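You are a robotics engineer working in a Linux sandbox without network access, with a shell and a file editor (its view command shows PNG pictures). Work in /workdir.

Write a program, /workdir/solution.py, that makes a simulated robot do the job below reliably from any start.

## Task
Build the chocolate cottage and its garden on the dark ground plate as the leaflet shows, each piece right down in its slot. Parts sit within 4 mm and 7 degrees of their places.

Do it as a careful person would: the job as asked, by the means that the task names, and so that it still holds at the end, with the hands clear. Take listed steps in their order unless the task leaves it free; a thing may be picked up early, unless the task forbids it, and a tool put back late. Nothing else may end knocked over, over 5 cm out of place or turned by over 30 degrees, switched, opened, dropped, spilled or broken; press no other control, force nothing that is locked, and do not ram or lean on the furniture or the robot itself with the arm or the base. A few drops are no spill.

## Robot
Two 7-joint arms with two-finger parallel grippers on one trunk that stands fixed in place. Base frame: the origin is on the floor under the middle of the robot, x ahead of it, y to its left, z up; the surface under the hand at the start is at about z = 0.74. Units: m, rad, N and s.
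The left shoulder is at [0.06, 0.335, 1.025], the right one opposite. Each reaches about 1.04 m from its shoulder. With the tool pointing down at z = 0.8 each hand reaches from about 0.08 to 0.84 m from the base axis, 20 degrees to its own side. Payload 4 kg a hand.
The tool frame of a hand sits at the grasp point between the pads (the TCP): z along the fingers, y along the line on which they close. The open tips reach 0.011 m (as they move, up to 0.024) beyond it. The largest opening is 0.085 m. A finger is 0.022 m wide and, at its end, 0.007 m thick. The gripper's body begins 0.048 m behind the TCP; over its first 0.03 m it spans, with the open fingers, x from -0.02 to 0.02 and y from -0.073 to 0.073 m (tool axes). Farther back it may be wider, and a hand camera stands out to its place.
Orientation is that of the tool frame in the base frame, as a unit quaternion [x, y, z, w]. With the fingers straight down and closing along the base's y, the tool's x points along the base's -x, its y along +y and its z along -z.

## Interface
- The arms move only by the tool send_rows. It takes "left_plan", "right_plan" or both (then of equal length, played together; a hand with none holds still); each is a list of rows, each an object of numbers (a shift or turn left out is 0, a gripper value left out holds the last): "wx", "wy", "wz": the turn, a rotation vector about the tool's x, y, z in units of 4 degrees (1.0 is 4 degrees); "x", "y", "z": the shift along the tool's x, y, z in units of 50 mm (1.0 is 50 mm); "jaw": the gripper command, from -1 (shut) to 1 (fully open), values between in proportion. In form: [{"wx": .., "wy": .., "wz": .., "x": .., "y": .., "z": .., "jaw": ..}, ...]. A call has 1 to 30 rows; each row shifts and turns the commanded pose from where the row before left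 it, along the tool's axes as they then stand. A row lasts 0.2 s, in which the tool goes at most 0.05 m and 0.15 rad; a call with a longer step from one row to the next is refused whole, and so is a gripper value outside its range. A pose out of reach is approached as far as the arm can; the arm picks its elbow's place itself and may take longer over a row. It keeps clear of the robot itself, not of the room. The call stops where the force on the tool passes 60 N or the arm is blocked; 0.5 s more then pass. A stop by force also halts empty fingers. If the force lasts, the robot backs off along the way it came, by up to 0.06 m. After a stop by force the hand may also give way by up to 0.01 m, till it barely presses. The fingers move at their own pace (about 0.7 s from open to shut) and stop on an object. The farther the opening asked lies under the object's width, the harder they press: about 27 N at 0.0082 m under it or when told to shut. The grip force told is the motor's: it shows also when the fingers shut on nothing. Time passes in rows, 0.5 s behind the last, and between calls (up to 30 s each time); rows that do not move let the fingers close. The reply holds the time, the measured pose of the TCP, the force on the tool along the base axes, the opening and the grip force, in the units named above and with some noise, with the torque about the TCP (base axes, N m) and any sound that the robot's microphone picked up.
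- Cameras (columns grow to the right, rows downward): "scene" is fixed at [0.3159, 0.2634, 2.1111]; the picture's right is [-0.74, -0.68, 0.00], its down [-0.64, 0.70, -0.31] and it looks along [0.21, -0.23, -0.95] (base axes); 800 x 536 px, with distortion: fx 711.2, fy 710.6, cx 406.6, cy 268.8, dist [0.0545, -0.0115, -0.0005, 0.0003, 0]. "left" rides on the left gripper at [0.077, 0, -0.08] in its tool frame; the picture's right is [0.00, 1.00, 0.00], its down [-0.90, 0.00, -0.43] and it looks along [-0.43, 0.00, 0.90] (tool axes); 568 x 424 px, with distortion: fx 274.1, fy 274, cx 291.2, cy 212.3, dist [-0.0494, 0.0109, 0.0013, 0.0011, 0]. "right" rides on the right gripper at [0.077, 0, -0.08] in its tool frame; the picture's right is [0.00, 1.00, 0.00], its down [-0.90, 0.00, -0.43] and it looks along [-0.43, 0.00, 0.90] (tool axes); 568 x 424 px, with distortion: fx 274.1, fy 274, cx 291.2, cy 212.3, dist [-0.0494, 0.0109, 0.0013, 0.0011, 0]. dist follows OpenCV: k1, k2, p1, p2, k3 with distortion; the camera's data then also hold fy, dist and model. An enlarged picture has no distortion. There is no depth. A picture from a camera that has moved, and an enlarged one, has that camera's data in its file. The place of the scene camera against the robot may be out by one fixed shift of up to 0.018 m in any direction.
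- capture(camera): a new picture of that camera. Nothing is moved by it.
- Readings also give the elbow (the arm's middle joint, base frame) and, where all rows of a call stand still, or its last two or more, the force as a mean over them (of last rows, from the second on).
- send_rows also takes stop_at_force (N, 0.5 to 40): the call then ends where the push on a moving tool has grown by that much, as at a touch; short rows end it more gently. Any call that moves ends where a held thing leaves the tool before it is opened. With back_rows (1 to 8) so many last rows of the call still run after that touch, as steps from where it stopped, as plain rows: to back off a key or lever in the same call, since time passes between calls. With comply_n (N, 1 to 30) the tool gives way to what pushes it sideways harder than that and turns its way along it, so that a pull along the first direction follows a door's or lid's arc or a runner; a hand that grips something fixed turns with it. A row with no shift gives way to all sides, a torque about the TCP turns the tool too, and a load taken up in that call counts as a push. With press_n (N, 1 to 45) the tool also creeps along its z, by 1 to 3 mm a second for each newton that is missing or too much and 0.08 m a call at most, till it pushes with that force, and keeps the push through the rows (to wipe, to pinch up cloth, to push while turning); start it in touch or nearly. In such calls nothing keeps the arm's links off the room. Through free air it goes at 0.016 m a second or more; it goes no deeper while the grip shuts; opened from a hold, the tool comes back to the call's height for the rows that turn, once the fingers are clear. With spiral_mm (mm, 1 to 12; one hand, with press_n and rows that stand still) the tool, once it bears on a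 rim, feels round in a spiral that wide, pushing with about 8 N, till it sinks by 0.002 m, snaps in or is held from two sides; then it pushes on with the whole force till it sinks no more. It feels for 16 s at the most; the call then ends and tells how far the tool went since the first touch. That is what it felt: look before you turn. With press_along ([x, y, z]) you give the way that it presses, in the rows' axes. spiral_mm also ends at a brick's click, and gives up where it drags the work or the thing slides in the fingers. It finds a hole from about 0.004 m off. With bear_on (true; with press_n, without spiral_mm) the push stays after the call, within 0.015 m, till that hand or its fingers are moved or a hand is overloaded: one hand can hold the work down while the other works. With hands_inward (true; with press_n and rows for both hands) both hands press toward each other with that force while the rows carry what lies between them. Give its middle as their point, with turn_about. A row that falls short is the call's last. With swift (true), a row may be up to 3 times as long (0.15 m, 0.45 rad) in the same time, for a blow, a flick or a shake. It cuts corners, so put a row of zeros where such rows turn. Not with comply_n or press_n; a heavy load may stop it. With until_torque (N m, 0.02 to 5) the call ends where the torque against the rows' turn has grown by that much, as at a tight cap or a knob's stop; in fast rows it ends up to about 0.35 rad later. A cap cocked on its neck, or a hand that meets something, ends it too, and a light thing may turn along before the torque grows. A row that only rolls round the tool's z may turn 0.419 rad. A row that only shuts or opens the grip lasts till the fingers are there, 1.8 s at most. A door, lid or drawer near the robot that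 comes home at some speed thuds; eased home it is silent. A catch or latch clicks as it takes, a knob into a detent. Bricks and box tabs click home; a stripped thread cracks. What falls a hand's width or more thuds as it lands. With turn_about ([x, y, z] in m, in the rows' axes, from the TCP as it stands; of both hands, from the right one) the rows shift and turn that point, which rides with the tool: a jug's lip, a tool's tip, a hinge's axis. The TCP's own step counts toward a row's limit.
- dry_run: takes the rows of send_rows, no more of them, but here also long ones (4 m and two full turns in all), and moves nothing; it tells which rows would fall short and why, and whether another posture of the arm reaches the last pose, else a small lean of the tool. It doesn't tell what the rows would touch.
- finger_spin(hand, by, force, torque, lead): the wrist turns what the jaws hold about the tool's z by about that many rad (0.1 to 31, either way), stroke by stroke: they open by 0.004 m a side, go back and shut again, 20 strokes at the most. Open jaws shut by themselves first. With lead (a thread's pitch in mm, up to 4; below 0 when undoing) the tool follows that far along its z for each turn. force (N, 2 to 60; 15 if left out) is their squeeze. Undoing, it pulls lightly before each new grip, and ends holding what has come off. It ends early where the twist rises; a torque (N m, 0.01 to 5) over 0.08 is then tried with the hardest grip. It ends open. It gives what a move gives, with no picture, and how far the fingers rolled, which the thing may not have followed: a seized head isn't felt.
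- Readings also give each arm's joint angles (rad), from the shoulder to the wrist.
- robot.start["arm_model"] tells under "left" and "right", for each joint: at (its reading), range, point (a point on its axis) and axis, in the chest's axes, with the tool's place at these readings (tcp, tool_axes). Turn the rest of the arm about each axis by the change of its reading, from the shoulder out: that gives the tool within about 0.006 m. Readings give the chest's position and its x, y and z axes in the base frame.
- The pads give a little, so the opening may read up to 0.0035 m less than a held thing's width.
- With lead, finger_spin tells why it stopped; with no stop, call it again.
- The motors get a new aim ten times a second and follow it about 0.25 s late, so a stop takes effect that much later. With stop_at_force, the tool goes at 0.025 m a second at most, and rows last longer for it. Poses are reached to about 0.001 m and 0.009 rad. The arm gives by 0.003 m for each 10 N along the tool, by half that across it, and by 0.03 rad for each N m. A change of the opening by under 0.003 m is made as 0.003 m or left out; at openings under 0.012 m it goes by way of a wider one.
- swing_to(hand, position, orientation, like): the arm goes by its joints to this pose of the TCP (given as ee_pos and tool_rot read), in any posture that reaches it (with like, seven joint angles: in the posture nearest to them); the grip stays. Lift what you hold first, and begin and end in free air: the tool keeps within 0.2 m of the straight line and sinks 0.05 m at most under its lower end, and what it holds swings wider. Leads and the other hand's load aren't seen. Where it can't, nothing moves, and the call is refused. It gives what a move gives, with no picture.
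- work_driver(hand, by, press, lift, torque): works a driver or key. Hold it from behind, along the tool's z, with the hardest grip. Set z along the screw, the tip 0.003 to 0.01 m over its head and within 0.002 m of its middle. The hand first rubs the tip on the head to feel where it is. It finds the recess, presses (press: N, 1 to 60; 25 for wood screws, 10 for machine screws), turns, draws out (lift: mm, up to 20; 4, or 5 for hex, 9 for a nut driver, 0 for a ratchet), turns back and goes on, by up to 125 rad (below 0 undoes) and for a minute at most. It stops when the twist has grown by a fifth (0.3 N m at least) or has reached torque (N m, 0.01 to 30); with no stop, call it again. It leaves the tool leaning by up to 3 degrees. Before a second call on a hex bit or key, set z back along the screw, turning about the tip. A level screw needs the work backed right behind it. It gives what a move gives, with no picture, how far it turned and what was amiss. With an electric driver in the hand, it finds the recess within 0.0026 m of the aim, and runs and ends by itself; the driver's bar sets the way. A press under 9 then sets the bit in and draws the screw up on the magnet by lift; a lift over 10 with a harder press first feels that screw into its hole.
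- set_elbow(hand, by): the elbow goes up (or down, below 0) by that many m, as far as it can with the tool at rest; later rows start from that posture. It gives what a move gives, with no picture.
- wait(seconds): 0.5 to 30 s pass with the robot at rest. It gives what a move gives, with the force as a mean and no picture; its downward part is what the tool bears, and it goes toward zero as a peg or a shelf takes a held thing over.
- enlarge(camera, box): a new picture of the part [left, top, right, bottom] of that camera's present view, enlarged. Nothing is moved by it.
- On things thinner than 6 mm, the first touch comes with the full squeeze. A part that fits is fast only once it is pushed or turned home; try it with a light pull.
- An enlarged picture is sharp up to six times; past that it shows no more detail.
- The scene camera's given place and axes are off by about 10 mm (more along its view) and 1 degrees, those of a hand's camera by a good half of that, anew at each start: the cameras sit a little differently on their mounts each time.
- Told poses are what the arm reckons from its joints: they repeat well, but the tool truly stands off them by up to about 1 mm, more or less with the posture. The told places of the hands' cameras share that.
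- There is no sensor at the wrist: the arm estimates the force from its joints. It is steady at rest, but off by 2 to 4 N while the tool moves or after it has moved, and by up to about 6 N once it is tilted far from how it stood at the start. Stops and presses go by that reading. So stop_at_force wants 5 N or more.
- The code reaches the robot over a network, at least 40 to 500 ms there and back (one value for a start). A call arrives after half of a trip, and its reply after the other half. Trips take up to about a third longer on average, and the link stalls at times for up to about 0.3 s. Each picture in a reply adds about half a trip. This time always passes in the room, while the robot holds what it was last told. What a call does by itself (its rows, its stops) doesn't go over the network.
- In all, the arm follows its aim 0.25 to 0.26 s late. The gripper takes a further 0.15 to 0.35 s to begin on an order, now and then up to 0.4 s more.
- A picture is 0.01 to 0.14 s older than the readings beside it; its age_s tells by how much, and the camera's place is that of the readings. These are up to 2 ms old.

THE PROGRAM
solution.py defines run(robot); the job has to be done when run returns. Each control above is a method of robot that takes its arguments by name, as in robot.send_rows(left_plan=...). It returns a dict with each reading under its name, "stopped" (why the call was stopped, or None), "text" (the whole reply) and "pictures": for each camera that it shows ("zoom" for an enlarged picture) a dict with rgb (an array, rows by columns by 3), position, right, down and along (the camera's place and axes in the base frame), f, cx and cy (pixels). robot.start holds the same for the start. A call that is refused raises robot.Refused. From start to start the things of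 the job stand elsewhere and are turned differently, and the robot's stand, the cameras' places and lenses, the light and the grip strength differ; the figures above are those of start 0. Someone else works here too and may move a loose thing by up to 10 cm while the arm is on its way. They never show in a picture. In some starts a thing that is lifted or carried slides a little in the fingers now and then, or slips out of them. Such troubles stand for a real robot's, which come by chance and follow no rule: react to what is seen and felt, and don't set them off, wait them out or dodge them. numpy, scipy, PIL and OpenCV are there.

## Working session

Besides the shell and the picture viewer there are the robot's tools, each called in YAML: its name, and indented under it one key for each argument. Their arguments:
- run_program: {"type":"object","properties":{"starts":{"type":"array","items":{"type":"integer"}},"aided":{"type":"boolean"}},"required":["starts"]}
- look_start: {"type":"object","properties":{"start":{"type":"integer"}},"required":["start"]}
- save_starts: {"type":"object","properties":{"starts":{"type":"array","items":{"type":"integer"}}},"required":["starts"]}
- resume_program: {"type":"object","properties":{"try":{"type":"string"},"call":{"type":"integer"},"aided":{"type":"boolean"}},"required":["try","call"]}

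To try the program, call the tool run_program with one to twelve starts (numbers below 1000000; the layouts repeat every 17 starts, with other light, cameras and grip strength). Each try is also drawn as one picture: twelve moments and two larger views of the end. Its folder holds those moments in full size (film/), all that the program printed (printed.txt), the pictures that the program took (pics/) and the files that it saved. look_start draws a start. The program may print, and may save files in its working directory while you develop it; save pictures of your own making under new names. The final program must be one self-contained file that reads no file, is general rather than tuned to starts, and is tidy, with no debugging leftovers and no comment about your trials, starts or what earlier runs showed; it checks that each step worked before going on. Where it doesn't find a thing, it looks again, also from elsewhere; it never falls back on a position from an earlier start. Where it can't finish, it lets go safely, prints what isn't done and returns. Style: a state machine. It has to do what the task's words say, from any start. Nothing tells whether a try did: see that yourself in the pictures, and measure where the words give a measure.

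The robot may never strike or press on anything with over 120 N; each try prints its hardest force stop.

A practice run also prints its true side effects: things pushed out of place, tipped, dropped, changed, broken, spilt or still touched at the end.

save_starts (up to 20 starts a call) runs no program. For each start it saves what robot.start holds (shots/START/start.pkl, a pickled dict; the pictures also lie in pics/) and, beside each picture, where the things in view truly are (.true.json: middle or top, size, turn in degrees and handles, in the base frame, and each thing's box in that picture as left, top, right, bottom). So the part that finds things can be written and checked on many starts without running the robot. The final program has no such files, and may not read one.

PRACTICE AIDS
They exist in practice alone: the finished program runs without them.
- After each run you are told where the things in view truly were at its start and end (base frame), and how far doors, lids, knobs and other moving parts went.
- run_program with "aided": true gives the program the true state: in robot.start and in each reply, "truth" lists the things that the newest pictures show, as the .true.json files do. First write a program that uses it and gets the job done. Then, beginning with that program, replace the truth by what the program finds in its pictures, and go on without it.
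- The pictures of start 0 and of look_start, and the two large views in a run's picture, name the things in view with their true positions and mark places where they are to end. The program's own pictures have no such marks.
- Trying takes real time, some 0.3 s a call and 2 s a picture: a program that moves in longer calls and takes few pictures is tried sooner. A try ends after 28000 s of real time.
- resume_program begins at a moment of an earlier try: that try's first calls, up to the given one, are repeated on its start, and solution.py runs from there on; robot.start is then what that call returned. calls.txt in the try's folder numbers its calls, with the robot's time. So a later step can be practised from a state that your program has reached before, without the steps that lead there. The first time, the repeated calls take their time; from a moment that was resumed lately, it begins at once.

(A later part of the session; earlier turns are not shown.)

```bash
cd /workdir; cat src/a_geometry.py src/b_parts.py src/c_arm.py
```

```text
from dataclasses import dataclass
from enum import Enum, auto
from functools import cached_property, lru_cache
from itertools import product

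import cv2
import numpy as np
from scipy.ndimage import gaussian_filter1d
from scipy.spatial import ConvexHull
from scipy.spatial.distance import cdist
from scipy.spatial.transform import Rotation

MM = 0.001
DEG = np.pi / 180
X, Y, Z = np.eye(3)
HANDS = ("left", "right")
OTHER = {"left": "right", "right": "left"}
SIDE = {"left": 1.0, "right": -1.0}


# ---------------------------------------------------------------- poses

def pose(rot=np.eye(3), at=(0, 0, 0)):
    T = np.eye(4)
    T[:3, :3], T[:3, 3] = rot, at
    return T


def spin(vector):
    return cv2.Rodrigues(np.asarray(vector, float))[0]


def turn(axis, degrees):
    return pose(spin(axis * degrees * DEG))


def shift(at):
    return pose(at=at)


def twist(v):
    """The pose of a shift v[:3] and a rotation vector v[3:]."""
    return pose(spin(v[3:]), v[:3])


def untwist(T):
    return np.r_[T[:3, 3], Rotation.from_matrix(T[:3, :3]).as_rotvec()]


def inv(T):
    return pose(T[:3, :3].T, -T[:3, :3].T @ T[:3, 3])


def apply(T, points):
    """Many points by one pose, or one point by many poses."""
    return (points @ T[:3, :3].T if T.ndim == 2 else T[:, :3, :3] @ points) + T[..., :3, 3]


def unit(v):
    return v / np.maximum(np.linalg.norm(v, axis=-1, keepdims=True), 1e-12)


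def aimed(z, near_x):
    """Axes with z along the first direction and x as near as can be to the second."""
    z = unit(z)
    y = unit(np.cross(z, near_x))
    return np.c_[np.cross(y, z), y, z]


def gap(A, B):
    """Distance and angle between two poses."""
    v = untwist(inv(A) @ B)
    return np.linalg.norm(v[:3]), np.linalg.norm(v[3:])


def blend(A, B, share):
    v = untwist(inv(A) @ B)
    return A @ twist(v * share)


def line(A, B, pace=0.04, turning=0.1):
    """Poses on the straight way from A to B, without A."""
    distance, angle = gap(A, B)
    count = int(max(distance / pace, angle / turning)) + 1
    return [blend(A, B, (k + 1) / count) for k in range(count)]


def raised(T, height):
    return shift(Z * height) @ T


# ---------------------------------------------------------------- solids

COLOURS = {
    "table": (175, 175, 172), "milk": (112, 66, 42), "dark": (62, 45, 44), "slot": (22, 14, 13),
    "gold": (150, 120, 38), "blue": (112, 165, 192), "cream": (185, 180, 152), "pink": (175, 85, 108),
    "green": (58, 98, 46), "red": (165, 40, 36), "wafer": (180, 135, 72), "black": (22, 23, 23),
    "pad": (58, 60, 60), "robot": (170, 172, 175)}
COLOUR_ID = {name: i for i, name in enumerate(COLOURS)}
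PALETTE = np.array(list(COLOURS.values()), float)


class Solid:
    """A convex solid of one colour. Only an exact one lends its edges to fits; paint takes no room."""

    def __init__(self, points_mm, colour, exact=True, paint=False):
        self.points = np.array(points_mm, float) * MM
        self.colour, self.exact, self.paint = COLOUR_ID[colour], exact, paint
        self.low, self.high = self.points.min(0), self.points.max(0)
        hull = ConvexHull(self.points)
        same = np.abs(hull.equations[:, None] - hull.equations[None]).max(2) < 1e-6
        first, face = np.unique(same.argmax(1), return_inverse=True)
        self.planes = hull.equations[first]
        self.triangles = self.points[hull.simplices]
        edges = []
        for i, (corners, beside) in enumerate(zip(hull.simplices, hull.neighbors)):
            for k, j in enumerate(beside):
                if j > i and face[i] != face[j]:
                    a, b = self.points[np.delete(corners, k)]
                    edges.append([a, b, self.planes[face[i], :3], self.planes[face[j], :3]])
        self.edges = np.array(edges)

    def skin(self, step):
        """Points spread over the surface."""
        out = []
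        for a, b, c in self.triangles:
            n = int(np.ceil(max(np.linalg.norm([b - a, c - a, c - b], axis=1)) / step))
            i, j = np.nonzero(np.add.outer(np.arange(n + 1), np.arange(n + 1)) <= n)
            out.append(a + np.outer(i / n, b - a) + np.outer(j / n, c - a))
        out = np.vstack(out)
        keep = np.unique(np.round(out / (0.8 * step)), axis=0, return_index=True)[1]
        return np.vstack([self.points, out[keep]])


def box(x, y, z, colour, **kind):
    return Solid(list(product(x, y, z)), colour, **kind)


def plank(outline, half, colour, **kind):
    """An outline in x and z, reaching from -half to half in y."""
    return Solid([(x, y, z) for x, z in outline for y in (-half, half)], colour, **kind)


def lathe(profile, colour, sides=24, **kind):
    """A profile of (radius, z), turned about z."""
    angles = np.arange(sides) * 2 * np.pi / sides
    return Solid([(r * np.cos(a), r * np.sin(a), z) for r, z in profile for a in angles], colour, **kind)


def both(outline):
    return [outline, [(-x, z) for x, z in outline]]


def whole(half_outline):
    return half_outline + [(-x, z) for x, z in half_outline]


class Shape:
    """A union of convex solids."""

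    def __init__(self, solids):
        self.solids = solids
        self.bulk = [s for s in solids if not s.paint]
        self.corners = np.vstack([s.points for s in solids])
        self.low, self.high = self.corners.min(0), self.corners.max(0)
        self.middle = (self.low + self.high) / 2
        self.frame = np.array(list(product(*zip(self.low, self.high))))
        self.radius = np.linalg.norm(self.corners - self.middle, axis=1).max()
        self.edges = np.vstack([s.edges for s in solids if s.exact] or [np.zeros((0, 4, 3))])

    @cached_property
    def skin(self):
        return np.vstack([s.skin(np.clip(np.linalg.norm(s.high - s.low) / 9, 4 * MM, 14 * MM)) for s in self.bulk])

    def distance(self, points, limit):
        """For each point, a lower bound of its distance from the shape (below 0 inside), up to the limit."""
        out = np.full(len(points), limit)
        for s in self.bulk:
            near = np.nonzero(((points > s.low - limit) & (points < s.high + limit)).all(1))[0]
            out[near] = np.minimum(out[near], (points[near] @ s.planes[:, :3].T + s.planes[:, 3]).max(1))
        return out

    def cast(self, origin, rays):
        """Depth, colour and normal at which each ray first meets the shape."""
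        depth = np.full(len(rays), np.inf)
        colour, normal = np.zeros(len(rays), int), np.zeros((len(rays), 3))
        to_middle = self.middle - origin
        near = np.nonzero(to_middle @ to_middle - (rays @ to_middle) ** 2 < self.radius ** 2)[0]
        for s in self.solids if len(near) else ():
            rate = rays[near] @ s.planes[:, :3].T
            rate[np.abs(rate) < 1e-12] = 1e-12
            t = -(s.planes[:, :3] @ origin + s.planes[:, 3]) / rate
            entries = np.where(rate < 0, t, -np.inf)
            enter, leave = entries.max(1), np.where(rate > 0, t, np.inf).min(1)
            hit = (enter < leave) & (enter > 0) & (enter < depth[near])
            depth[near[hit]], colour[near[hit]] = enter[hit], s.colour
            normal[near[hit]] = s.planes[entries[hit].argmax(1), :3]
        return depth, colour, normal


class Frame:
    """A pose that may ride on a parent. Once freed, a fit may shift it along and turn it about its pivot's axes."""

    def __init__(self, local, parent=None):
        self.base, self.parent = local, parent
        self.change, self.pivot, self.spread = np.zeros(6), np.eye(4), None

    @property
    def local(self):
        return self.base @ self.pivot @ twist(self.change) @ inv(self.pivot) if self.change.any() else self.base

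    @property
    def pose(self):
        return self.local if self.parent is None else self.parent.pose @ self.local

    @property
    def chain(self):
        return [self] if self.parent is None else self.parent.chain + [self]

    def put(self, T, parent=None):
        self.base, self.parent, self.change = (T if parent is None else inv(parent.pose) @ T), parent, np.zeros(6)

    def free(self, spread, pivot=np.eye(4)):
        self.base, self.change, self.pivot = self.local, np.zeros(6), pivot
        return self.allow(spread)

    def allow(self, spread):
        """How far it may be from where it was freed, in mm and degrees."""
        self.spread = np.maximum(spread, 0.001) * np.repeat([MM, DEG], 3)
        return self


class Thing(Frame):
    """A shape at a pose."""

    def __init__(self, shape, local, parent=None, kind=None):
        super().__init__(local, parent)
        self.shape, self.kind = shape, kind

    @property
    def middle(self):
        return apply(self.pose, self.shape.middle)

    @property
    def corners(self):
        return apply(self.pose, self.shape.corners)

    def loosen(self, spread):
        """Frees it along and about the base's axes through its middle."""
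        return self.free(spread, inv(self.pose) @ shift(self.middle))


def cast(things, origin, rays):
    """Depth, colour and normal at which each ray first meets one of the things."""
    depth, colour, normal = np.full(len(rays), np.inf), np.zeros(len(rays), int), np.zeros((len(rays), 3))
    for thing in things:
        T = thing.pose
        rot = T[:3, :3]
        d, c, n = thing.shape.cast((origin - T[:3, 3]) @ rot, rays @ rot)
        nearer = d < depth
        depth[nearer], colour[nearer], normal[nearer] = d[nearer], c[nearer], n[nearer] @ rot.T
    return depth, colour, normal


def distances(cloud, things, limit):
    """For each point its distance from the things, up to the limit."""
    room, (x, y, z) = np.full(len(cloud), limit), np.ascontiguousarray(cloud.T)
    for thing in things:
        T = thing.pose
        frame = apply(T, thing.shape.frame)
        low, high = frame.min(0) - limit, frame.max(0) + limit
        near = np.nonzero((z < high[2]) & (z > low[2]) & (y < high[1]) & (y > low[1]) & (x < high[0]) & (x > low[0]))[0]
        if len(near):
            room[near] = np.minimum(room[near], thing.shape.distance(apply(inv(T), cloud[near]), limit))
    return room


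def swept(points, poses):
    """The points at each of the poses."""
    poses = np.reshape(poses, (-1, 4, 4))
    return points @ poses[:, :3, :3].transpose(0, 2, 1) + poses[:, None, :3, 3]


def clearance(points, poses, things, limit):
    """For each pose of the points, their least distance from the things, up to the limit."""
    cloud = swept(points, poses)
    return distances(cloud.reshape(-1, 3), things, limit).reshape(cloud.shape[:2]).min(1)


# ---------------------------------------------------------------- the kit (mm; z up from each part's foot)

def standing(x, y, z, degrees=0):
    return shift(np.array([x, y, z]) * MM) @ turn(Z, degrees)


def paint(outline, half, colour="cream"):
    return plank(outline, half + 0.2, colour, paint=True)


def rectangle(x0, x1, z0, z1):
    return [(x0, z0), (x1, z0), (x1, z1), (x0, z1)]


def arc(radius, z, angles):
    return [(radius * np.cos(a * DEG), z + radius * np.sin(a * DEG)) for a in angles]


def foot(half_width, half, top, colour, left=None):
    """The bevelled lower end of a part, which goes into a slot."""
    left = -half_width if left is None else left
    return Solid(list(product((left, half_width), (-half, half), (BEVEL[1], top)))
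                 + list(product((left + BEVEL[0], half_width - BEVEL[0]), (BEVEL[0] - half, half - BEVEL[0]), (0,))),
                 colour)


def planks(outlines, half, colour):
    return [plank(outline, half, colour) for outline in outlines]


def gable_shape():
    eaves = both([(38, 54.3), (44.7, 48.7), (53.7, 59.4), (49.6, 62.9), (45.6, 58.1)])
    return Shape([foot(38, 4, 20, "milk"), plank(whole([(38, 20), (38, 64.4), (0, 96.3)]), 4, "milk")]
                 + planks([[(x, z) for x, z in e[:2] + e[4:]] + [(e[0][0], 64.4)] for e in eaves], 4, "milk")
                 + planks([e[1:] for e in eaves], 4, "milk") + [paint(arc(8, 71.3, range(0, 360, 15)), 4)])


def wall_shape():
    panes = [p for x in (9.8, 19.3) for z in (27, 37.7) for p in both(rectangle(x, x + 8.2, z, z + 9.3))]
    return Shape([foot(30, 4, 20, "milk"), plank(rectangle(-41, 41, 9.6, 63), 4, "milk")] + [paint(p, 4) for p in panes])


def door_shape():
    return Shape([foot(13, 3, 20, "pink"), plank([(-13, 20), (13, 20)] + arc(13, 39, range(0, 181, 15)), 3, "pink"),
                  paint(whole([(0, 33), (5, 39), (0, 45)]), 3)])


def chimney_shape():
    courses = [box((-10.3, 10.3), (-10.3, 10.3), (z - 0.5, z + 0.5), "milk", paint=True) for z in range(22, 95, 12)]
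    return Shape([foot(10, 10, 101.5, "dark"), lathe([(4, 101), (4, 109), (2.6, 111.5)], "dark")] + courses)


def tree_shape(slit, top):
    """A tree half with a slit from below or from above."""
    tiers = [[(27.2, 18), (14.5, 44)], [(22, 44), (9.7, 68)]]
    if slit == "below":
        solids = [foot(14, 3, 18, "green", left=3.4), foot(-3.4, 3, 18, "green", left=-14)]
        outlines = both(tiers[0] + [(3.4, 44), (3.4, 18)]) + [whole(tiers[1]), whole([(15.7, 68), (0, top)])]
    else:
        solids = [foot(14, 3, 18, "green")]
        outlines = ([whole(tiers[0])] + both(tiers[1] + [(3.4, 68), (3.4, 44)])
                    + both([(15.7, 68), (6.6, top), (4.9, top), (3.4, 68)]))
    return Shape(solids + planks(outlines, 3, "green"))


def fence_shape():
    pickets = [[(x - 4.6, 20), (x + 4.6, 20), (x + 4.6, 30.5), (x, 37), (x - 4.6, 30.5)] for x in 9.2 * np.arange(-2, 3)]
    joints = [paint(rectangle(x - 0.5, x + 0.5, 10, 30), 3, "milk") for x in 9.2 * np.arange(-1.5, 2)]
    return Shape([foot(23, 3, 20, "cream")] + planks(pickets, 3, "cream") + joints)


def roof_shape():
    """It lies on its ribs; x points to the iced edge."""
    ribs = [Solid([(x + dx, side * y, z) for dx in (-2.7, 2.7) for side in (1, -1) for y, z in ((40.5, 10), (37, 0))],
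                  "dark", exact=False) for x in (-13, 8)]
    return Shape([box((-28.7, 26), (-57.5, 57.5), (10, 17), "dark"), box((26, 29), (-58, 58), (10, 17.5), "cream")] + ribs)


def plate_shape():
    slots = [box((x - w / 2 - 0.25, x + w / 2 + 0.25), (y - d / 2 - 0.25, y + d / 2 + 0.25),
                 (PLATE_TOP - 1, PLATE_TOP + 0.02), "slot", paint=True) for x, y, w, d in PLATE_SLOTS]
    return Shape([box((-132, 132), (-102, 102), (0, 5), "gold", exact=False),
                  box((-120, 120), (-90, 90), (5, PLATE_TOP), "dark")] + slots)


@dataclass(eq=False)
class Kind:
    """A kind of thing. A pinch is (axis, width, span along x or y, span along z) of two faces that jaws can take."""
    name: str
    shape: Shape
    pinches: tuple = ()
    turns: int = 2                  # it looks the same after 1 / turns of a turn about z
    squeeze: float = 9 * MM         # how far under its width the jaws are sent
    rests: tuple = (0, 90)          # turns about x in which it can stand or lie, the usual one first
    alike_upside_down: bool = False

    @cached_property
    def symmetries(self):
        flips = [np.eye(4)] + [turn(X, 180)] * self.alike_upside_down
        return np.array([turn(Z, k * 360 / self.turns) @ flip for k in range(self.turns) for flip in flips])

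    def nearest(self, T, like):
        """Of the poses that look the same as T, the one turned least from the other pose."""
        alike = T @ self.symmetries
        return alike[np.einsum("kij,ij->k", alike[:, :3, :3], like[:3, :3]).argmax()]


BEVEL = (0.7, 3.0)
PLATE_TOP, SLOT_FLOOR, RACK_FLOOR = 17, 8, 4
PLATE_SLOTS = [(5, 68, 76, 8), (5, -24, 76, 8), (-29, 22, 8, 60), (39, 22, 8, 60), (5, -34.5, 26, 6), (77, 40, 20, 20),
               (94, -28, 14, 14), (-86, 25, 28, 6), (-86, 25, 6, 28), (-90, -74, 46, 6), (-40, -74, 46, 6), (50, -74, 46, 6)]
ROUND = 24

PLATE = Kind("ground plate", plate_shape(), turns=1, rests=(0,))
HOUSE_RACK = Kind("house rack", Shape([box((-120, 120), (-100, 100), (0, 12), "blue")]), turns=1, rests=(0,))
GARDEN_RACK = Kind("garden rack", Shape([box((-90, 90), (-75, 75), (0, 12), "blue")]), turns=1, rests=(0,))
GABLE = Kind("gable", gable_shape(), ((Y, 8, (-38, 38), (0, 96)), (X, 76, (-4, 4), (3, 48))))
WALL = Kind("side wall", wall_shape(), ((Y, 8, (-41, 41), (0, 63)), (Z, 63, (-29, 29), (-3, 3))))
DOOR = Kind("door", door_shape(), ((Y, 6, (-13, 13), (0, 52)), (X, 26, (-3, 3), (3, 39))))
CHIMNEY = Kind("chimney", chimney_shape(), ((Y, 20, (-10, 10), (3, 101)),), turns=4)
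ROOF = Kind("roof", roof_shape(), ((X, 57.4, (-57, 57), (10, 17)),), turns=1, rests=(0, 180))
FENCE = Kind("fence", fence_shape(), ((Y, 6, (-23, 23), (0, 37)), (X, 46, (-3, 3), (3, 30))))
LOWER_TREE = Kind("lower tree half", tree_shape("above", 87), ((Y, 6, (-27, 27), (0, 87)), (X, 28, (-3, 3), (3, 17))))
UPPER_TREE = Kind("upper tree half", tree_shape("below", 101), ((Y, 6, (-27, 27), (0, 101)), (X, 28, (-3, 3), (3, 17))))
STALK = Kind("toadstool stalk", Shape([lathe([(6, 0), (6.7, 3), (6.7, 30), (5.4, 33)], "cream")]),
             ((Y, 13.5, (0, 0), (3, 30)),), ROUND, 5 * MM)
POT = Kind("chimney top", Shape([lathe([(9, 0), (8, 15)], "cream"), lathe([(9, 15), (9, 18.2)], "cream"),
                                 lathe([(4.5, 18), (4.5, 18.22)], "slot", paint=True)]),
           ((Y, 17.4, (0, 0), (0, 18)),), ROUND, 3.6 * MM, (0, 90, 180))
HAT = Kind("toadstool hat", Shape([lathe([(18, 0), (18.4, 7), (16, 13), (10, 17.5), (3, 19.2)], "red")]),
           ((Y, 36.5, (0, 0), (0, 7.5)),), ROUND, 4.6 * MM, (0, 180))
WAFER = Kind("wafer roll", Shape([lathe([(5.5, -55), (5.5, 55)], "wafer")]),
             ((X, 11, (0, 0), (-55, 55)),), 2, 2.2 * MM, (90,), alike_upside_down=True)

RACKS = {HOUSE_RACK: [(GABLE, -55, 25), (GABLE, -55, 75), (WALL, -55, -75), (WALL, -55, -25),
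                      (CHIMNEY, 65, 60), (STALK, 65, -10), (DOOR, 65, -75)],
         GARDEN_RACK: [(LOWER_TREE, -40, 50), (UPPER_TREE, 50, 50), (FENCE, -40, -50), (FENCE, -40, 0), (FENCE, 50, 0)]}
LOOSE = [ROOF, ROOF, WAFER, HAT, POT]


@dataclass(eq=False)
class Step:
    """A piece's seat on the plate. Heights are in mm over that seat."""
    name: str
    kind: Kind
    seat: np.ndarray
    narrows: tuple = (PLATE_TOP - SLOT_FLOOR,)      # heights at which it enters a gap
    let_go: float = 0                               # height at which it is let go
    leeway: float = 1                               # how much wider than a slot that gap is


def leaflet_steps():
    def slot(index, degrees=0):
        return standing(*PLATE_SLOTS[index][:2], SLOT_FLOOR, degrees)

    house = standing(5, 22, SLOT_FLOOR)
    eave = standing(45.3, 0, 58.35) @ turn(Y, 40) @ standing(-28.7, 0, -10)
    return [Step("back gable", GABLE, slot(0)), Step("front gable", GABLE, slot(1)),
            Step("right wall", WALL, slot(3, 90), (62, 9)), Step("left wall", WALL, slot(2, 90), (62, 9)),
            Step("chimney", CHIMNEY, slot(5)), Step("door", DOOR, slot(4)),
            Step("right roof", ROOF, house @ eave, (14,), 0.6, 2),
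            Step("left roof", ROOF, house @ turn(Z, 180) @ eave, (14,), 0.6, 2),
            Step("chimney top", POT, slot(5) @ standing(0, 0, 101.3), (10,), 0, 2),
            Step("wafer roll", WAFER, house @ standing(0, 0, 101.8) @ turn(X, 90), (10,), 4, 2),
            Step("toadstool stalk", STALK, slot(6)), Step("lower tree half", LOWER_TREE, slot(7)),
            Step("toadstool hat", HAT, slot(6) @ standing(0, 0, 28.4), (5,), 0, 2),
            Step("upper tree half", UPPER_TREE, slot(8, 90), (87, 44, 9)),
            Step("middle fence", FENCE, slot(10)), Step("left fence", FENCE, slot(9)), Step("right fence", FENCE, slot(11))]


# ---------------------------------------------------------------- the hand (mm, in the tool frame)

FULL_OPENING = 85.3 * MM
WRIST_BACK = 0.3094


def tip_reach(opening):
    """How far the fingertips stand beyond the TCP at this opening."""
    return np.sqrt(0.0575 ** 2 - (opening / 2 - 0.0057) ** 2) - 0.033


def rod(a, b, radius, half, side):
    """A link of a finger between two (y, z) joints."""
    ring = [(radius * np.cos(t), radius * np.sin(t)) for t in np.arange(8) * np.pi / 4]
    return Solid([(x, side * (y + dy), z + dz) for x in (-half, half) for y, z in (a, b) for dy, dz in ring],
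                 "black", exact=False)


@lru_cache(maxsize=None)
def hand_shape(opening_mm, margin=4):
    """The hand at this opening; all but the fingers is grown by the margin."""
    w, tip, m = opening_mm / 2, tip_reach(opening_mm * MM) / MM, margin
    driver = (1 - opening_mm * MM / FULL_OPENING) * 0.8
    knuckle = (30.6 + 34 * np.cos(driver), -86 + 34 * np.sin(driver))
    pad = whole([(11, tip - 37.5), (11, tip - 2.5), (8.5, tip)])
    fingers, links = [], []
    for side in (1, -1):
        fingers += [Solid([(x, side * y, z) for x, z in pad for y in (w, w + 7)], "black", exact=False),
                    box((-8, 8), (side * (w + 7), side * (w + 13.5)), (tip - 44, tip - 5.5), "black", exact=False)]
        links += [rod((w + 7.5, tip - 45), (w + 26, tip - 51), 7.5, 14, side),
                  rod((w + 26, tip - 51), knuckle, 8 + m / 2, 14 + m / 2, side),
                  rod((w + 7.5, tip - 45), (13.2, -77.5), 7, 19.5, side)]
    palm = [(x, s * y, z) for x in (-20, 20) for s in (1, -1) for y, z in ((20, -48 + m / 2), (43, -80), (43, -100))]
    camera = [(x, y, z) for y in (-15 - 2 * m, 15 + 2 * m)
              for x, z in ((62 - m, -93 + m), (87, -82 + 2 * m), (101 + 2 * m, -105), (79, -118 - m), (35, -127), (35, -112))]
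    return Shape(fingers + [Solid(camera, "black", exact=False), Solid(palm, "black", exact=False)] + links + [
        box((-55 - m, -30), (-17 - m, 17 + m), (-122, -83 + m), "black", exact=False),
        lathe([(39 + m, -99 + m), (39 + m, -150)], "black", 12, exact=False),
        lathe([(39 + m, -150), (48 + m, -260)], "robot", 12, exact=False),
        box((30, 78 + m), (-47 - m, 47 + m), (-175, -141 + m), "robot", exact=False)])


def hand_at(opening):
    return hand_shape(round(min(opening, FULL_OPENING) / MM))


@lru_cache(maxsize=None)
def limb_shape(length_mm):
    return Shape([lathe([(30, -50), (55, -20), (55, length_mm + 20), (30, length_mm + 50)], "robot", 8, exact=False)])


# ---------------------------------------------------------------- the arms' kinematics

class Kinematics:
    """One arm, from the model in the start reading."""

    def __init__(self, hand, start):
        model = start["arm_model"][hand]
        chest = pose(np.array(start["chest axes"]).T, start["chest position"])
        self.side = SIDE[hand]
        self.at, self.limits = np.array(model["at"]), np.array(model["range"])
        self.points, self.axes = apply(chest, np.array(model["point"])), unit(np.array(model["axis"]) @ chest[:3, :3].T)
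        self.tool = chest @ pose(Rotation.from_matrix(np.array(model["tool_axes"]).T).as_matrix(), model["tcp"])
        self.shoulder = self.points[1]
        self.span = np.linalg.norm(np.diff(self.points[[1, 3, 5]], axis=0), axis=1).sum()
        self.cross = np.array([np.cross(np.eye(3), a) for a in self.axes])
        self.resting = self.postures([pose(np.diag([-1.0, 1, -1]), (0.4, 0.4 * self.side, 1.02))])[0][1][0]

    def forward(self, q):
        """Tool poses, joint points and joint axes for a batch of postures."""
        q = np.atleast_2d(q) - self.at
        rot, offset = np.tile(np.eye(3), (len(q), 1, 1)), np.zeros((len(q), 3))
        points, axes = [], []
        for K, point, axis, angle in zip(self.cross, self.points, self.axes, q.T[:, :, None, None]):
            points.append(rot @ point + offset)
            axes.append(rot @ axis)
            rot = rot @ (np.eye(3) + np.sin(angle) * K + (1 - np.cos(angle)) * (K @ K))
            offset = points[-1] - rot @ point
        tools = np.tile(np.eye(4), (len(q), 1, 1))
        tools[:, :3, :3], tools[:, :3, 3] = rot @ self.tool[:3, :3], rot @ self.tool[:3, 3] + offset
        return tools, np.stack(points, 1), np.stack(axes, 1)

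    def spare_reach(self, tools):
        """By how much the wrist stays inside the arm's span at these tool poses."""
        wrists = tools[..., :3, 3] - WRIST_BACK * tools[..., :3, 2]
        return self.span - np.linalg.norm(wrists - self.shoulder, axis=-1)

    def solve(self, target, seeds, rounds=30):
        """The postures, one from each seed that gets there, with the tool at the target."""
        q = np.array(np.atleast_2d(seeds), float)
        for _ in range(rounds):
            tools, points, axes = self.forward(q)
            error = np.c_[target[:3, 3] - tools[:, :3, 3],
                          0.3 * Rotation.from_matrix(target[:3, :3] @ tools[:, :3, :3].transpose(0, 2, 1)).as_rotvec()]
            there = np.linalg.norm(error, axis=1) < 0.5 * MM
            if there.all():
                break
            J = np.concatenate([np.cross(axes, tools[:, None, :3, 3] - points), 0.3 * axes], axis=2)
            step = (J @ np.linalg.solve(J.transpose(0, 2, 1) @ J + 1e-4 * np.eye(6), error[:, :, None]))[..., 0]
            q += step / np.maximum(1, np.abs(step).max(1, keepdims=True) / 0.5)
        return q[there]

    def strain(self, q):
        """How awkward each posture is; infinite at a joint's end or with the elbow low."""
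        q = np.atleast_2d(q)
        room = np.minimum(q - self.limits[:, 0], self.limits[:, 1] - q)
        elbow = self.forward(q)[1][:, 3] - self.shoulder
        cost = (np.maximum(0.6 - room, 0) ** 2).sum(1) * 4 + np.maximum(0.55 - np.abs(q[:, 5]), 0) ** 2 * 12
        cost += 0.8 * (q[:, 5] < 0) + 4 * np.maximum(0.04 - self.side * elbow[:, 1], 0) + 3 * np.maximum(0.2 - elbow[:, 2], 0)
        return np.where((room.min(1) > 0.13) & (elbow[:, 2] > 0.02), cost, np.inf)

    def postures(self, path):
        """Postures at the path's first pose from which the arm can follow it, the easiest first, with their strain."""
        seeds = [(out, 0.7, swivel, 1.3, roll, bend, wrist)
                 for out, swivel in ((0.3, 0), (0, -0.6), (-0.3, -1.2))
                 for roll, bend in ((0.4, 1.1), (-2.6, -1.1)) for wrist in (-2, 0, 2)]
        found = []
        starts = (self.solve(path[0], seeds) + np.pi) % (2 * np.pi) - np.pi
        starts = starts[np.unique(np.round(starts / 0.15), axis=0, return_index=True)[1]] if len(starts) else starts
        for q in starts[np.argsort(self.strain(starts))][:6] if len(starts) else ():
            track = [q]
            for target in path[1:]:
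                track += list(self.solve(target, track[-1]))
            strain = self.strain(np.array(track)).max()
            if len(track) == len(path) and np.isfinite(strain):
                found.append((strain, np.array(track)))
        return sorted(found, key=lambda entry: entry[0])

    def bones(self, q):
        """Points along the arm from the shoulder to the wrist, for a batch of postures."""
        joints = self.forward(q)[1][:, [1, 3, 5]]
        return np.vstack([(joints[:, :2] * (1 - share) + joints[:, 1:] * share).reshape(-1, 3) for share in np.linspace(0, 1, 8)])

    def limbs(self, q):
        """Upper arm, forearm and wrist as things."""
        tools, points, _ = self.forward(q)
        joints = list(points[0, [1, 3, 5]]) + [apply(tools[0], -0.24 * Z)]
        return [Thing(limb_shape(round(np.linalg.norm(b - a) / MM, -1)), pose(aimed(b - a, X + Y + Z), a))
                for a, b in zip(joints, joints[1:])]
```

```bash
cd /workdir; cat src/d_vision.py src/d_vision2.py src/e_rig.py
```

```text
# ---------------------------------------------------------------- fitting models to the edges in pictures

TONES = np.array([(3, 0, 1 / 3), (-3, -3, 1 / 3), (0, 3, 1 / 3)])     # from log colour to two hues and the brightness
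DARKNESS = 12                                                         # added to colours before their log is taken


class Sight:
    """A pinhole camera on its mount at a station of the tool, with the things that it may show."""

    def __init__(self, f, centre, size, station, mount, things):
        self.f, self.centre, self.size = float(f), np.array(centre, float), np.array(size)
        self.station, self.mount, self.things = station, mount, things

    @property
    def pose(self):
        return self.station.local @ self.mount.local

    def project(self, points):
        local = apply(inv(self.pose), points)
        return self.f * local[..., :2] / np.maximum(local[..., 2:], 1e-3) + self.centre, local[..., 2]

    def rays(self, pixels):
        flat = (np.atleast_2d(pixels) - self.centre) / self.f
        return unit(np.c_[flat, np.ones(len(flat))]) @ self.pose[:3, :3].T

    def shows(self, pixels, margin=3):
        return ((pixels >= margin) & (pixels < self.size - 1 - margin)).all(-1)


class View(Sight):
    """A sight with its picture, freed of distortion."""

    def __init__(self, picture, station, mount, things):
        self.rgb = np.asarray(picture["rgb"], np.float32)[..., :3]
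        super().__init__(picture["f"], (picture["cx"], picture["cy"]), self.rgb.shape[1::-1], station, mount, things)
        if picture.get("dist") is not None:
            lens = np.array([[self.f, 0, self.centre[0]], [0, picture["fy"], self.centre[1]], [0, 0, 1]])
            plain = lens.copy()
            plain[1, 1] = self.f
            self.rgb = cv2.undistort(self.rgb, lens, np.asarray(picture["dist"], float), None, plain)

    def sample(self, pixels):
        pixels = pixels.astype(np.float32)
        return cv2.remap(self.rgb, pixels[..., 0], pixels[..., 1], cv2.INTER_LINEAR, borderMode=cv2.BORDER_REPLICATE)


def outline_points(sight, thing, spacing=7):
    """Points along the thing's outlines and creases that face the camera, with their directions in the picture."""
    T = thing.pose
    a, b, n1, n2 = thing.shape.edges.transpose(1, 0, 2)
    to_eye = apply(inv(T), sight.pose[:3, 3]) - a
    front1, front2 = (n1 * to_eye).sum(1) > 0, (n2 * to_eye).sum(1) > 0
    chosen = (front1 != front2) | (front1 & ((n1 * n2).sum(1) < 0.6))
    a, b = apply(T, a[chosen]), apply(T, b[chosen])
    (pa, da), (pb, db) = sight.project(a), sight.project(b)
    length = np.where(np.minimum(da, db) > 0.02, np.linalg.norm(pb - pa, axis=1), 0)
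    counts = np.where(length > 2.5, np.clip(length // spacing, 1, 150), 0).astype(int)
    edge = np.repeat(np.arange(len(a)), counts)
    share = (np.arange(len(edge)) - np.repeat(np.cumsum(counts) - counts, counts) + 0.5) / counts[edge]
    points, along = a[edge] + (b - a)[edge] * share[:, None], unit(pb - pa)[edge]
    inside = sight.shows(sight.project(points)[0], 4)
    return points[inside], along[inside]


class Trace:
    """The edges of some things that a sight should show, and what its picture shows across each of them."""

    def __init__(self, sight, traced):
        self.sight, self.traced, eye = sight, traced, sight.pose[:3, 3]
        outlines = [outline_points(sight, thing) for thing in traced]
        points, along = (np.vstack(v) for v in zip(*outlines))
        owner = np.repeat(np.arange(len(traced)), [len(p) for p, _ in outlines])
        pixels, across = sight.project(points)[0], along[:, ::-1] * [-1, 1]
        rays = sight.rays(np.vstack([pixels, pixels - 1.5 * across, pixels + 1.5 * across]))
        things = traced + [thing for thing in sight.things if thing not in traced]
        depth, colour, normal = [np.split(v, 3) for v in cast(things, eye, rays)]
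        seen = depth[0] > np.linalg.norm(points - eye, axis=1) - 0.25 * MM
        contrast = np.log((PALETTE[colour[2]] + DARKNESS) / (PALETTE[colour[1]] + DARKNESS)) @ TONES
        jump = np.abs(np.minimum(depth[1], 9) - np.minimum(depth[2], 9)) > 6 * MM
        keep = seen & (contrast.any(1) | jump | ((normal[1] * normal[2]).sum(1) < 0.6))
        self.points, self.owner, self.pixels, self.along, self.across, self.contrast = (
            v[keep] for v in (points, owner, pixels, along, across, contrast))
        self.marked = self.contrast.any(1)
        self.per_mm = sight.f * MM / sight.project(self.points)[1]
        self.noise = np.hypot(0.5, 0.12 * self.per_mm)

    def rates(self, frames):
        """By how many pixels each edge moves across itself for a change of each frame."""
        sight = self.sight
        aside = ((self.pixels - sight.centre) * self.across).sum(1) / sight.f
        pull = (np.c_[self.across, -aside] * (self.per_mm / MM)[:, None]) @ sight.pose[:3, :3].T
        columns = []
        for frame in frames:
            riding = np.array([frame in thing.chain for thing in self.traced], float)[self.owner]
            T = (sight.pose if frame is sight.mount else frame.pose) @ frame.pivot
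            rates = np.c_[pull @ T[:3, :3], np.cross(self.points - T[:3, 3], pull) @ T[:3, :3]]
            columns.append(rates * (riding - (frame in (sight.station, sight.mount)))[:, None])
        return np.hstack(columns)

    def scan(self, reach):
        """Strength (0 to 1, at peaks only) and exact offset of the picture's edges across each model edge."""
        steps = np.arange(-reach - 3, reach + 4)
        ray = self.pixels[:, None] + steps[None, :, None] * self.across[:, None]
        profile = np.mean([self.sight.sample(ray + k * self.along[:, None]) for k in (-2, -1, 0, 1, 2)], axis=0)
        smooth = gaussian_filter1d(profile, 1.0, axis=1) + DARKNESS
        slope, level = (gaussian_filter1d(profile, 1.0, axis=1, order=1) / smooth) @ TONES, smooth.mean(2)
        hue_step, light_step = np.linalg.norm(self.contrast[:, :2], axis=1, keepdims=True), self.contrast[:, 2:]
        hue = (slope[..., :2] * unit(self.contrast[:, None, :2])).sum(2)
        light = np.where(np.abs(light_step) > 0.7, slope[..., 2] * np.sign(light_step), np.abs(slope[..., 2]))
        trust = hue_step / (hue_step + np.abs(light_step) + 0.15)       # shadows change the light, but not the hue
        rise = trust * hue + (1 - trust) * np.where(trust > 0.7, np.minimum(light, 3 * hue), light)
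        faint = np.maximum(0.06 * (trust * hue_step + (1 - trust) * np.abs(light_step)), 0.012 + 2.5 / level)
        before, here, after = ((rise * level)[:, k:k - 6] for k in (2, 3, 4))
        peak = (here >= before) & (here > np.maximum(after, 0)) & self.sight.shows(ray[:, 3:-3], 1)
        strength = np.where(peak, (rise ** 2 / (rise ** 2 + faint ** 2))[:, 3:-3], 0)
        fine = np.where(peak, (before - after) / np.minimum(2 * (before - 2 * here + after), -1e-6), 0)
        return strength * np.where(self.marked, 1, 0.5)[:, None], steps[3:-3] + fine


def trace_all(views, traced):
    return [trace for trace in (Trace(view, traced) for view in views) if len(trace.points)]


def best_step(rates, strength, now, spread):
    """Cross-entropy search for the change that lays the most model edges on edges of the pictures."""
    rng = np.random.default_rng(0)
    some = rng.permutation(len(rates))[:600]
    rates, strength = rates[some], strength[some]
    rows, reach = np.arange(len(rates)), strength.shape[1] // 2
    best, centre, root = np.zeros(len(now)), np.zeros(len(now)), np.diag(1.3 * spread)
    offsets = np.arange(2 * reach + 1)
    for _ in range(6):
        blur = max(1.2, 0.22 * np.median(np.linalg.norm(rates @ root, axis=1)))
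        kernel = np.exp(-0.5 * (np.subtract.outer(offsets, offsets) / blur) ** 2)
        table = np.zeros((len(rates), 2 * reach + 3), np.float32)
        for k in offsets:
            table[:, k + 1] = (strength * kernel[k]).max(1)
        tries = np.vstack([best, centre + rng.standard_normal((1200, len(now))) @ root.T])
        cells = np.clip(np.rint(tries @ rates.T).astype(int) + reach + 1, 0, 2 * reach + 2)
        score = table[rows, cells].mean(1) - 0.002 * (((tries + now) / spread) ** 2).sum(1)
        elite = tries[np.argsort(-score)[:50]]
        best, centre = elite[0], elite[:15].mean(0)
        root = np.linalg.cholesky(np.cov(elite.T) + np.diag((0.02 * spread) ** 2))
    return best


def fit(views, frames, traced, searches=1, rounds=2):
    """Changes the freed frames till the traced things lie on the pictures' edges: by wide searches, then finely."""
    spread = np.concatenate([frame.spread for frame in frames])
    for wide in [True] * searches + [False] * rounds:
        traces = trace_all(views, traced)
        if not traces:
            return
        rates, noise = np.vstack([t.rates(frames) for t in traces]), np.concatenate([t.noise for t in traces])
        reach = int(np.clip(3 * np.percentile(np.linalg.norm(rates * spread, axis=1), 90), 8, 80)) if wide else 8
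        strength, offset = (np.vstack(v) for v in zip(*[t.scan(reach) for t in traces]))
        now = np.concatenate([frame.change for frame in frames])
        step = best_step(rates, strength, now, spread) if wide else np.zeros(len(now))
        for slack in (5, 3.5, 2.5, 2, 1.5, 1.5):
            miss = offset - (rates @ step)[:, None]
            belief = strength * np.exp(-0.5 * (miss / (slack * noise)[:, None]) ** 2)
            pick = np.arange(len(rates)), belief.argmax(1)
            weighted = rates.T * (belief[pick] / (3 * noise) ** 2)
            step = np.linalg.solve(weighted @ rates + np.diag(spread ** -2.0), weighted @ offset[pick] - now / spread ** 2)
        for frame, change in zip(frames, step.reshape(-1, 6)):
            frame.change = frame.change + change


def agreement(views, traced):
    """The share of the things' colour edges that the pictures show, and how many there should be."""
    hits = []
    for trace in trace_all(views, traced):
        strength, offset = trace.scan(5)
        close = np.abs(offset) < (1.2 + 0.35 * trace.per_mm)[:, None]
        hits += list(((strength * close).max(1) > 0.3)[trace.marked])
    return (float(np.mean(hits)) if hits else 0.0), len(hits)


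def information(sight, thing):
    """How much a sight would tell about the freed thing's pose."""
    trace = Trace(sight, [thing])
    rates = trace.rates([thing])
    return (rates.T * np.clip(np.linalg.norm(trace.contrast, axis=1), 0.05, 1) / (3 * trace.noise) ** 2) @ rates


# ---------------------------------------------------------------- finding things by their colours

BENCH = np.array([(0.42, -0.72), (1.06, 0.72)])
SHADES = [COLOUR_ID[name] for name in ("dark", "milk", "black", "slot", "pad")]


@lru_cache(maxsize=4)
def colour_classes(view):
    """For each pixel the nearest colour of the palette, judged against the bright grey of the table."""
    rgb = cv2.GaussianBlur(view.rgb, (0, 0), 0.9) + 4
    level = rgb.mean(2)
    grey = (np.ptp(rgb, axis=2) < 0.2 * level) & (level > 0.6 * np.percentile(level, 97))
    white = np.median(rgb[grey], axis=0) if grey.sum() > 200 else np.full(3, np.percentile(level, 97))

    def features(c):
        return np.stack([np.log(c[..., 0] / c[..., 1]), np.log(c[..., 2] / c[..., 1]), np.log(c.mean(-1))], -1)

    seen, known = features(rgb / white), features((PALETTE + 4) / (PALETTE[0] + 4))
    known[[COLOUR_ID[name] for name in ("robot", "slot", "pad")]] = 9
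    tolerance = 0.035 + 0.17 * np.hypot(known[:, 0], known[:, 1])
    spread = np.c_[tolerance, tolerance, np.full(len(known), 0.3)]
    return np.argmin([(((seen - k) / s) ** 2).sum(2) + np.log(s).sum() for k, s in zip(known, spread)], axis=0)


def draw(sight, things, shrink=1):
    """The things' colours as the sight would show them, -1 elsewhere."""
    canvas = np.full(tuple(-(-sight.size[::-1] // shrink)), -1, np.int16)
    to_camera, patches = inv(sight.pose), []
    for thing in things:
        T = thing.pose
        for s in thing.shape.bulk:
            local = apply(to_camera @ T, s.points)
            if local[:, 2].min() > 0.01:
                pixels = (sight.f * local[:, :2] / local[:, 2:] + sight.centre) / shrink
                patches.append((apply(T, s.points)[:, 2].max(), s.colour, np.clip(pixels, -4000, 4000)))
    for _, colour, pixels in sorted(patches, key=lambda patch: patch[0]):
        cv2.fillConvexPoly(canvas, cv2.convexHull(np.rint(pixels * 4).astype(np.int32)), colour, cv2.LINE_8, 2)
    return canvas


def on_level(sight, pixel, z):
    eye, ray = sight.pose[:3, 3], sight.rays(np.array(pixel, float))[0]
    return eye + ray * (z - eye[2]) / min(ray[2], -0.05)


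def blobs(view, shape):
    """The picture's colour classes, the pixels that known things may account for, and blobs of the shape's colours."""
    colours = [s.colour for s in sorted(shape.bulk, key=lambda s: -np.prod(s.high - s.low))]
    colours = colours[:1] + [c for c in colours if c != COLOUR_ID["cream"]]
    classes, shades = colour_classes(view), SHADES * (COLOUR_ID["dark"] in colours)
    classes = np.where(np.isin(classes, shades), COLOUR_ID["dark"], classes)
    known = np.isin(draw(view, view.things), colours + shades + [COLOUR_ID["black"], COLOUR_ID["robot"]])
    known = cv2.dilate(known.astype(np.uint8), np.ones((5, 5), np.uint8)) > 0
    wanted = cv2.morphologyEx((np.isin(classes, colours) & ~known).astype(np.uint8), cv2.MORPH_OPEN, np.ones((2, 2), np.uint8))
    _, labels, stats, _ = cv2.connectedComponentsWithStats(wanted)
    hulls = [cv2.convexHull(cv2.findNonZero((labels == k).astype(np.uint8))) for k in np.argsort(-stats[1:, 4])[:25] + 1]
    return classes, known, [cv2.fillConvexPoly(np.zeros(labels.shape, np.uint8), hull, 1) > 0 for hull in hulls]


def guesses(view, kind, rests, ground):
    """For each blob that the kind may be, the poses that cover it best; the likeliest blob first."""
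    shape, found = kind.shape, []
    classes, known, areas = blobs(view, shape)
    shrink = 2 if shape.radius > 0.06 else 1
    classes, shown = classes[::shrink, ::shrink], ~known[::shrink, ::shrink]

    def centre(mask, z):
        moments = cv2.moments(mask.astype(np.uint8))
        return on_level(view, np.array([moments["m10"], moments["m01"]]) / max(moments["m00"], 1) * shrink, z)

    for area in (area[::shrink, ::shrink] & shown for area in areas):
        spot, covers = centre(area, ground(None)), []
        if area.sum() < 12 or (spot[:2] < BENCH[0]).any() or (spot[:2] > BENCH[1]).any():
            continue
        for rest in rests:
            upright = rest % 180 == 0
            for heading in np.arange(0, 360 / (kind.turns if upright else 1 + kind.alike_upside_down), 15):
                T = turn(Z, heading) @ turn(X, rest)
                T = raised(T, ground(spot) - apply(T, shape.corners)[:, 2].min())
                middle = apply(T, shape.middle)
                target = centre(area, middle[2])
                T = shift(target - middle) @ T
                cover = (draw(view, [Thing(shape, T)], shrink) >= 0) & shown
                if not 0.25 < area.sum() / max(cover.sum(), 1) < 3:
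                    break
                T = shift(target - centre(cover, middle[2])) @ T
                drawn = draw(view, [Thing(shape, T)], shrink)
                cover = (drawn >= 0) & shown
                covers.append((((cover & area).sum() + (cover & (drawn == classes)).sum()) / 2 / (cover | area).sum(), T))
        covers.sort(key=lambda entry: -entry[0])
        if covers and covers[0][0] > 0.35:
            found.append((covers[0][0], [T for share, T in covers[:6] if share > covers[0][0] - 0.12]))
    return [poses for _, poses in sorted(found, key=lambda entry: -entry[0])]


# ---------------------------------------------------------------- the robot

class Setback(Exception):
    """A step did not work out."""


class Refusal(Setback):
    """The robot refused a call."""


def camera_pose(picture):
    axes = np.c_[picture["right"], picture["down"], picture["along"]]
    return pose(Rotation.from_matrix(axes).as_matrix(), picture["position"])


class Rig:
    """The robot with its latest readings."""

    def __init__(self, robot):
        self.robot, self.reading = robot, robot.start

    def call(self, control, **arguments):
        try:
            reply = getattr(self.robot, control)(**arguments)
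        except self.robot.Refused as refusal:
            raise Refusal(f"{control} was refused: {refusal}")
        if "left_ee_pos" in reply:
            self.reading = reply
        return reply


class Arm:
    """One arm with its hand, its camera and what it holds."""

    def __init__(self, rig, hand):
        self.rig, self.hand, self.side = rig, hand, SIDE[hand]
        self.model = Kinematics(hand, rig.reading)
        first = rig.reading["pictures"][hand]
        self.lens = first["f"], np.array([first["cx"], first["cy"]]), np.array(first["rgb"].shape[1::-1])
        self.nominal = inv(pose(self.model.tool[:3, :3], self.read("ee_pos"))) @ camera_pose(first)
        self.mount, self.station = Frame(self.nominal), Frame(self.tool)
        self.load, self.width, self.asked = None, 0, FULL_OPENING

    def read(self, name):
        return np.array(self.rig.reading[f"{self.hand}_{name}"], float)

    @property
    def tool(self):
        return pose(Rotation.from_quat(self.read("tool_rot")).as_matrix(), self.read("ee_pos"))

    @property
    def opening(self):
        return float(self.read("opening"))

    @property
    def joints(self):
        return self.read("joint angles")

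    @property
    def holds_something(self):
        return self.opening > self.asked + 0.6 * MM

    @property
    def body(self):
        """The hand, the limbs and the load as things."""
        return [Thing(hand_at(self.opening), self.tool)] + self.model.limbs(self.joints) + [self.load] * bool(self.load)

    @property
    def outline(self):
        """Points of the hand and its load, in the tool's frame."""
        hand = hand_at(self.opening)
        load = [apply(self.load.local, self.load.shape.skin[::2])] if self.load else []
        return np.vstack([hand.corners, hand.skin[::4]] + load)

    def stand_at(self, tool):
        self.station = Frame(tool)
        if self.load:
            self.load.parent = self.station

    def told(self, tool):
        """The pose to ask for, so that the tool comes to this one as the last fit has it."""
        return self.station.base @ inv(self.station.local) @ tool

    def move(self, control, **arguments):
        """Gives the reason if the robot stopped short."""
        stopped = self.rig.call(control, **arguments)["stopped"]
        self.stand_at(self.tool)
        if self.load and not self.holds_something:
            raise Setback(f"the {self.load.kind.name} slipped out of the {self.hand} hand")
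        return stopped

    def follow(self, poses, **options):
        rows = []
        for A, B in zip([self.tool] + poses, poses):
            step = untwist(inv(A) @ B) / np.repeat([0.05, 4 * DEG], 3)
            rows.append(dict(zip(("x", "y", "z", "wx", "wy", "wz"), map(float, step))))
        for first in range(0, len(rows), 30):
            stopped = self.move("send_rows", **{self.hand + "_plan": rows[first:first + 30]}, **options)
            if stopped:
                return stopped
        return None

    def go(self, *targets, pace=0.03, **options):
        """Goes straight through the targets, where nothing should be in the way."""
        legs = [line(A, B, pace) for A, B in zip((self.tool,) + targets, targets)]
        stopped = self.follow(sum(legs, []), **options)
        if stopped:
            raise Setback(f"the {self.hand} arm was stopped: {stopped}")

    def settle(self, target, within=0.7 * MM, tries=2):
        for _ in range(tries):
            distance, angle = gap(self.tool, target)
            if distance > within or angle > 0.6 * DEG:
                self.go(blend(self.tool, target, 0.8), pace=4 * MM)

    def swing(self, target, posture):
        stopped = self.move("swing_to", hand=self.hand, position=target[:3, 3].tolist(), like=posture.tolist(),
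                            orientation=Rotation.from_matrix(target[:3, :3]).as_quat().tolist())
        if stopped:
            raise Setback(f"the {self.hand} arm was stopped: {stopped}")

    def set_jaws(self, opening):
        opening = float(np.clip(opening, 0, FULL_OPENING))
        if opening != self.asked:
            self.asked = opening
            self.move("send_rows", **{self.hand + "_plan": [{"jaw": 2 * opening / FULL_OPENING - 1}]})

    def grip(self, piece, way):
        self.set_jaws(way.width - piece.kind.squeeze)
        if not self.holds_something or self.opening > way.width + 2.5 * MM:
            found = self.opening
            self.set_jaws(way.width + 2 * PICK_GAP)
            raise Setback(f"the jaws closed to {found / MM:.1f} mm on the {piece.kind.name}")
        piece.put(self.station.pose @ inv(way.grip), self.station)
        self.load, self.width = piece, way.width

    def let_go(self, gap_):
        self.load = None
        self.set_jaws(self.width + 2 * gap_)

    def sight(self, tool, things, zoom=1):
        """What the camera would see with the tool at this pose."""
        return Sight(*(zoom * v for v in self.lens), Frame(tool), self.mount, things)

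    def view(self, things, around=None):
        """A new picture; given points, it is enlarged as far as it still shows them."""
        sight = self.sight(self.tool, things)
        pixels = np.clip(sight.project(around)[0], 0, sight.size) if around is not None else np.array([(0, 0), sight.size])
        half = sight.size / 2 * max(0.18, (np.ptp(pixels, axis=0) / sight.size).max())
        if half[0] > 0.43 * sight.size[0]:
            picture = self.rig.call("capture", camera=self.hand)["pictures"][self.hand]
        else:
            middle = np.clip((pixels.min(0) + pixels.max(0)) / 2, half, sight.size - half)
            box_ = np.r_[middle - half, middle + half].round().tolist()
            picture = self.rig.call("enlarge", camera=self.hand, box=box_)["pictures"]["zoom"]
        self.stand_at(camera_pose(picture) @ inv(self.nominal))
        return View(picture, self.station, self.mount, things)
```

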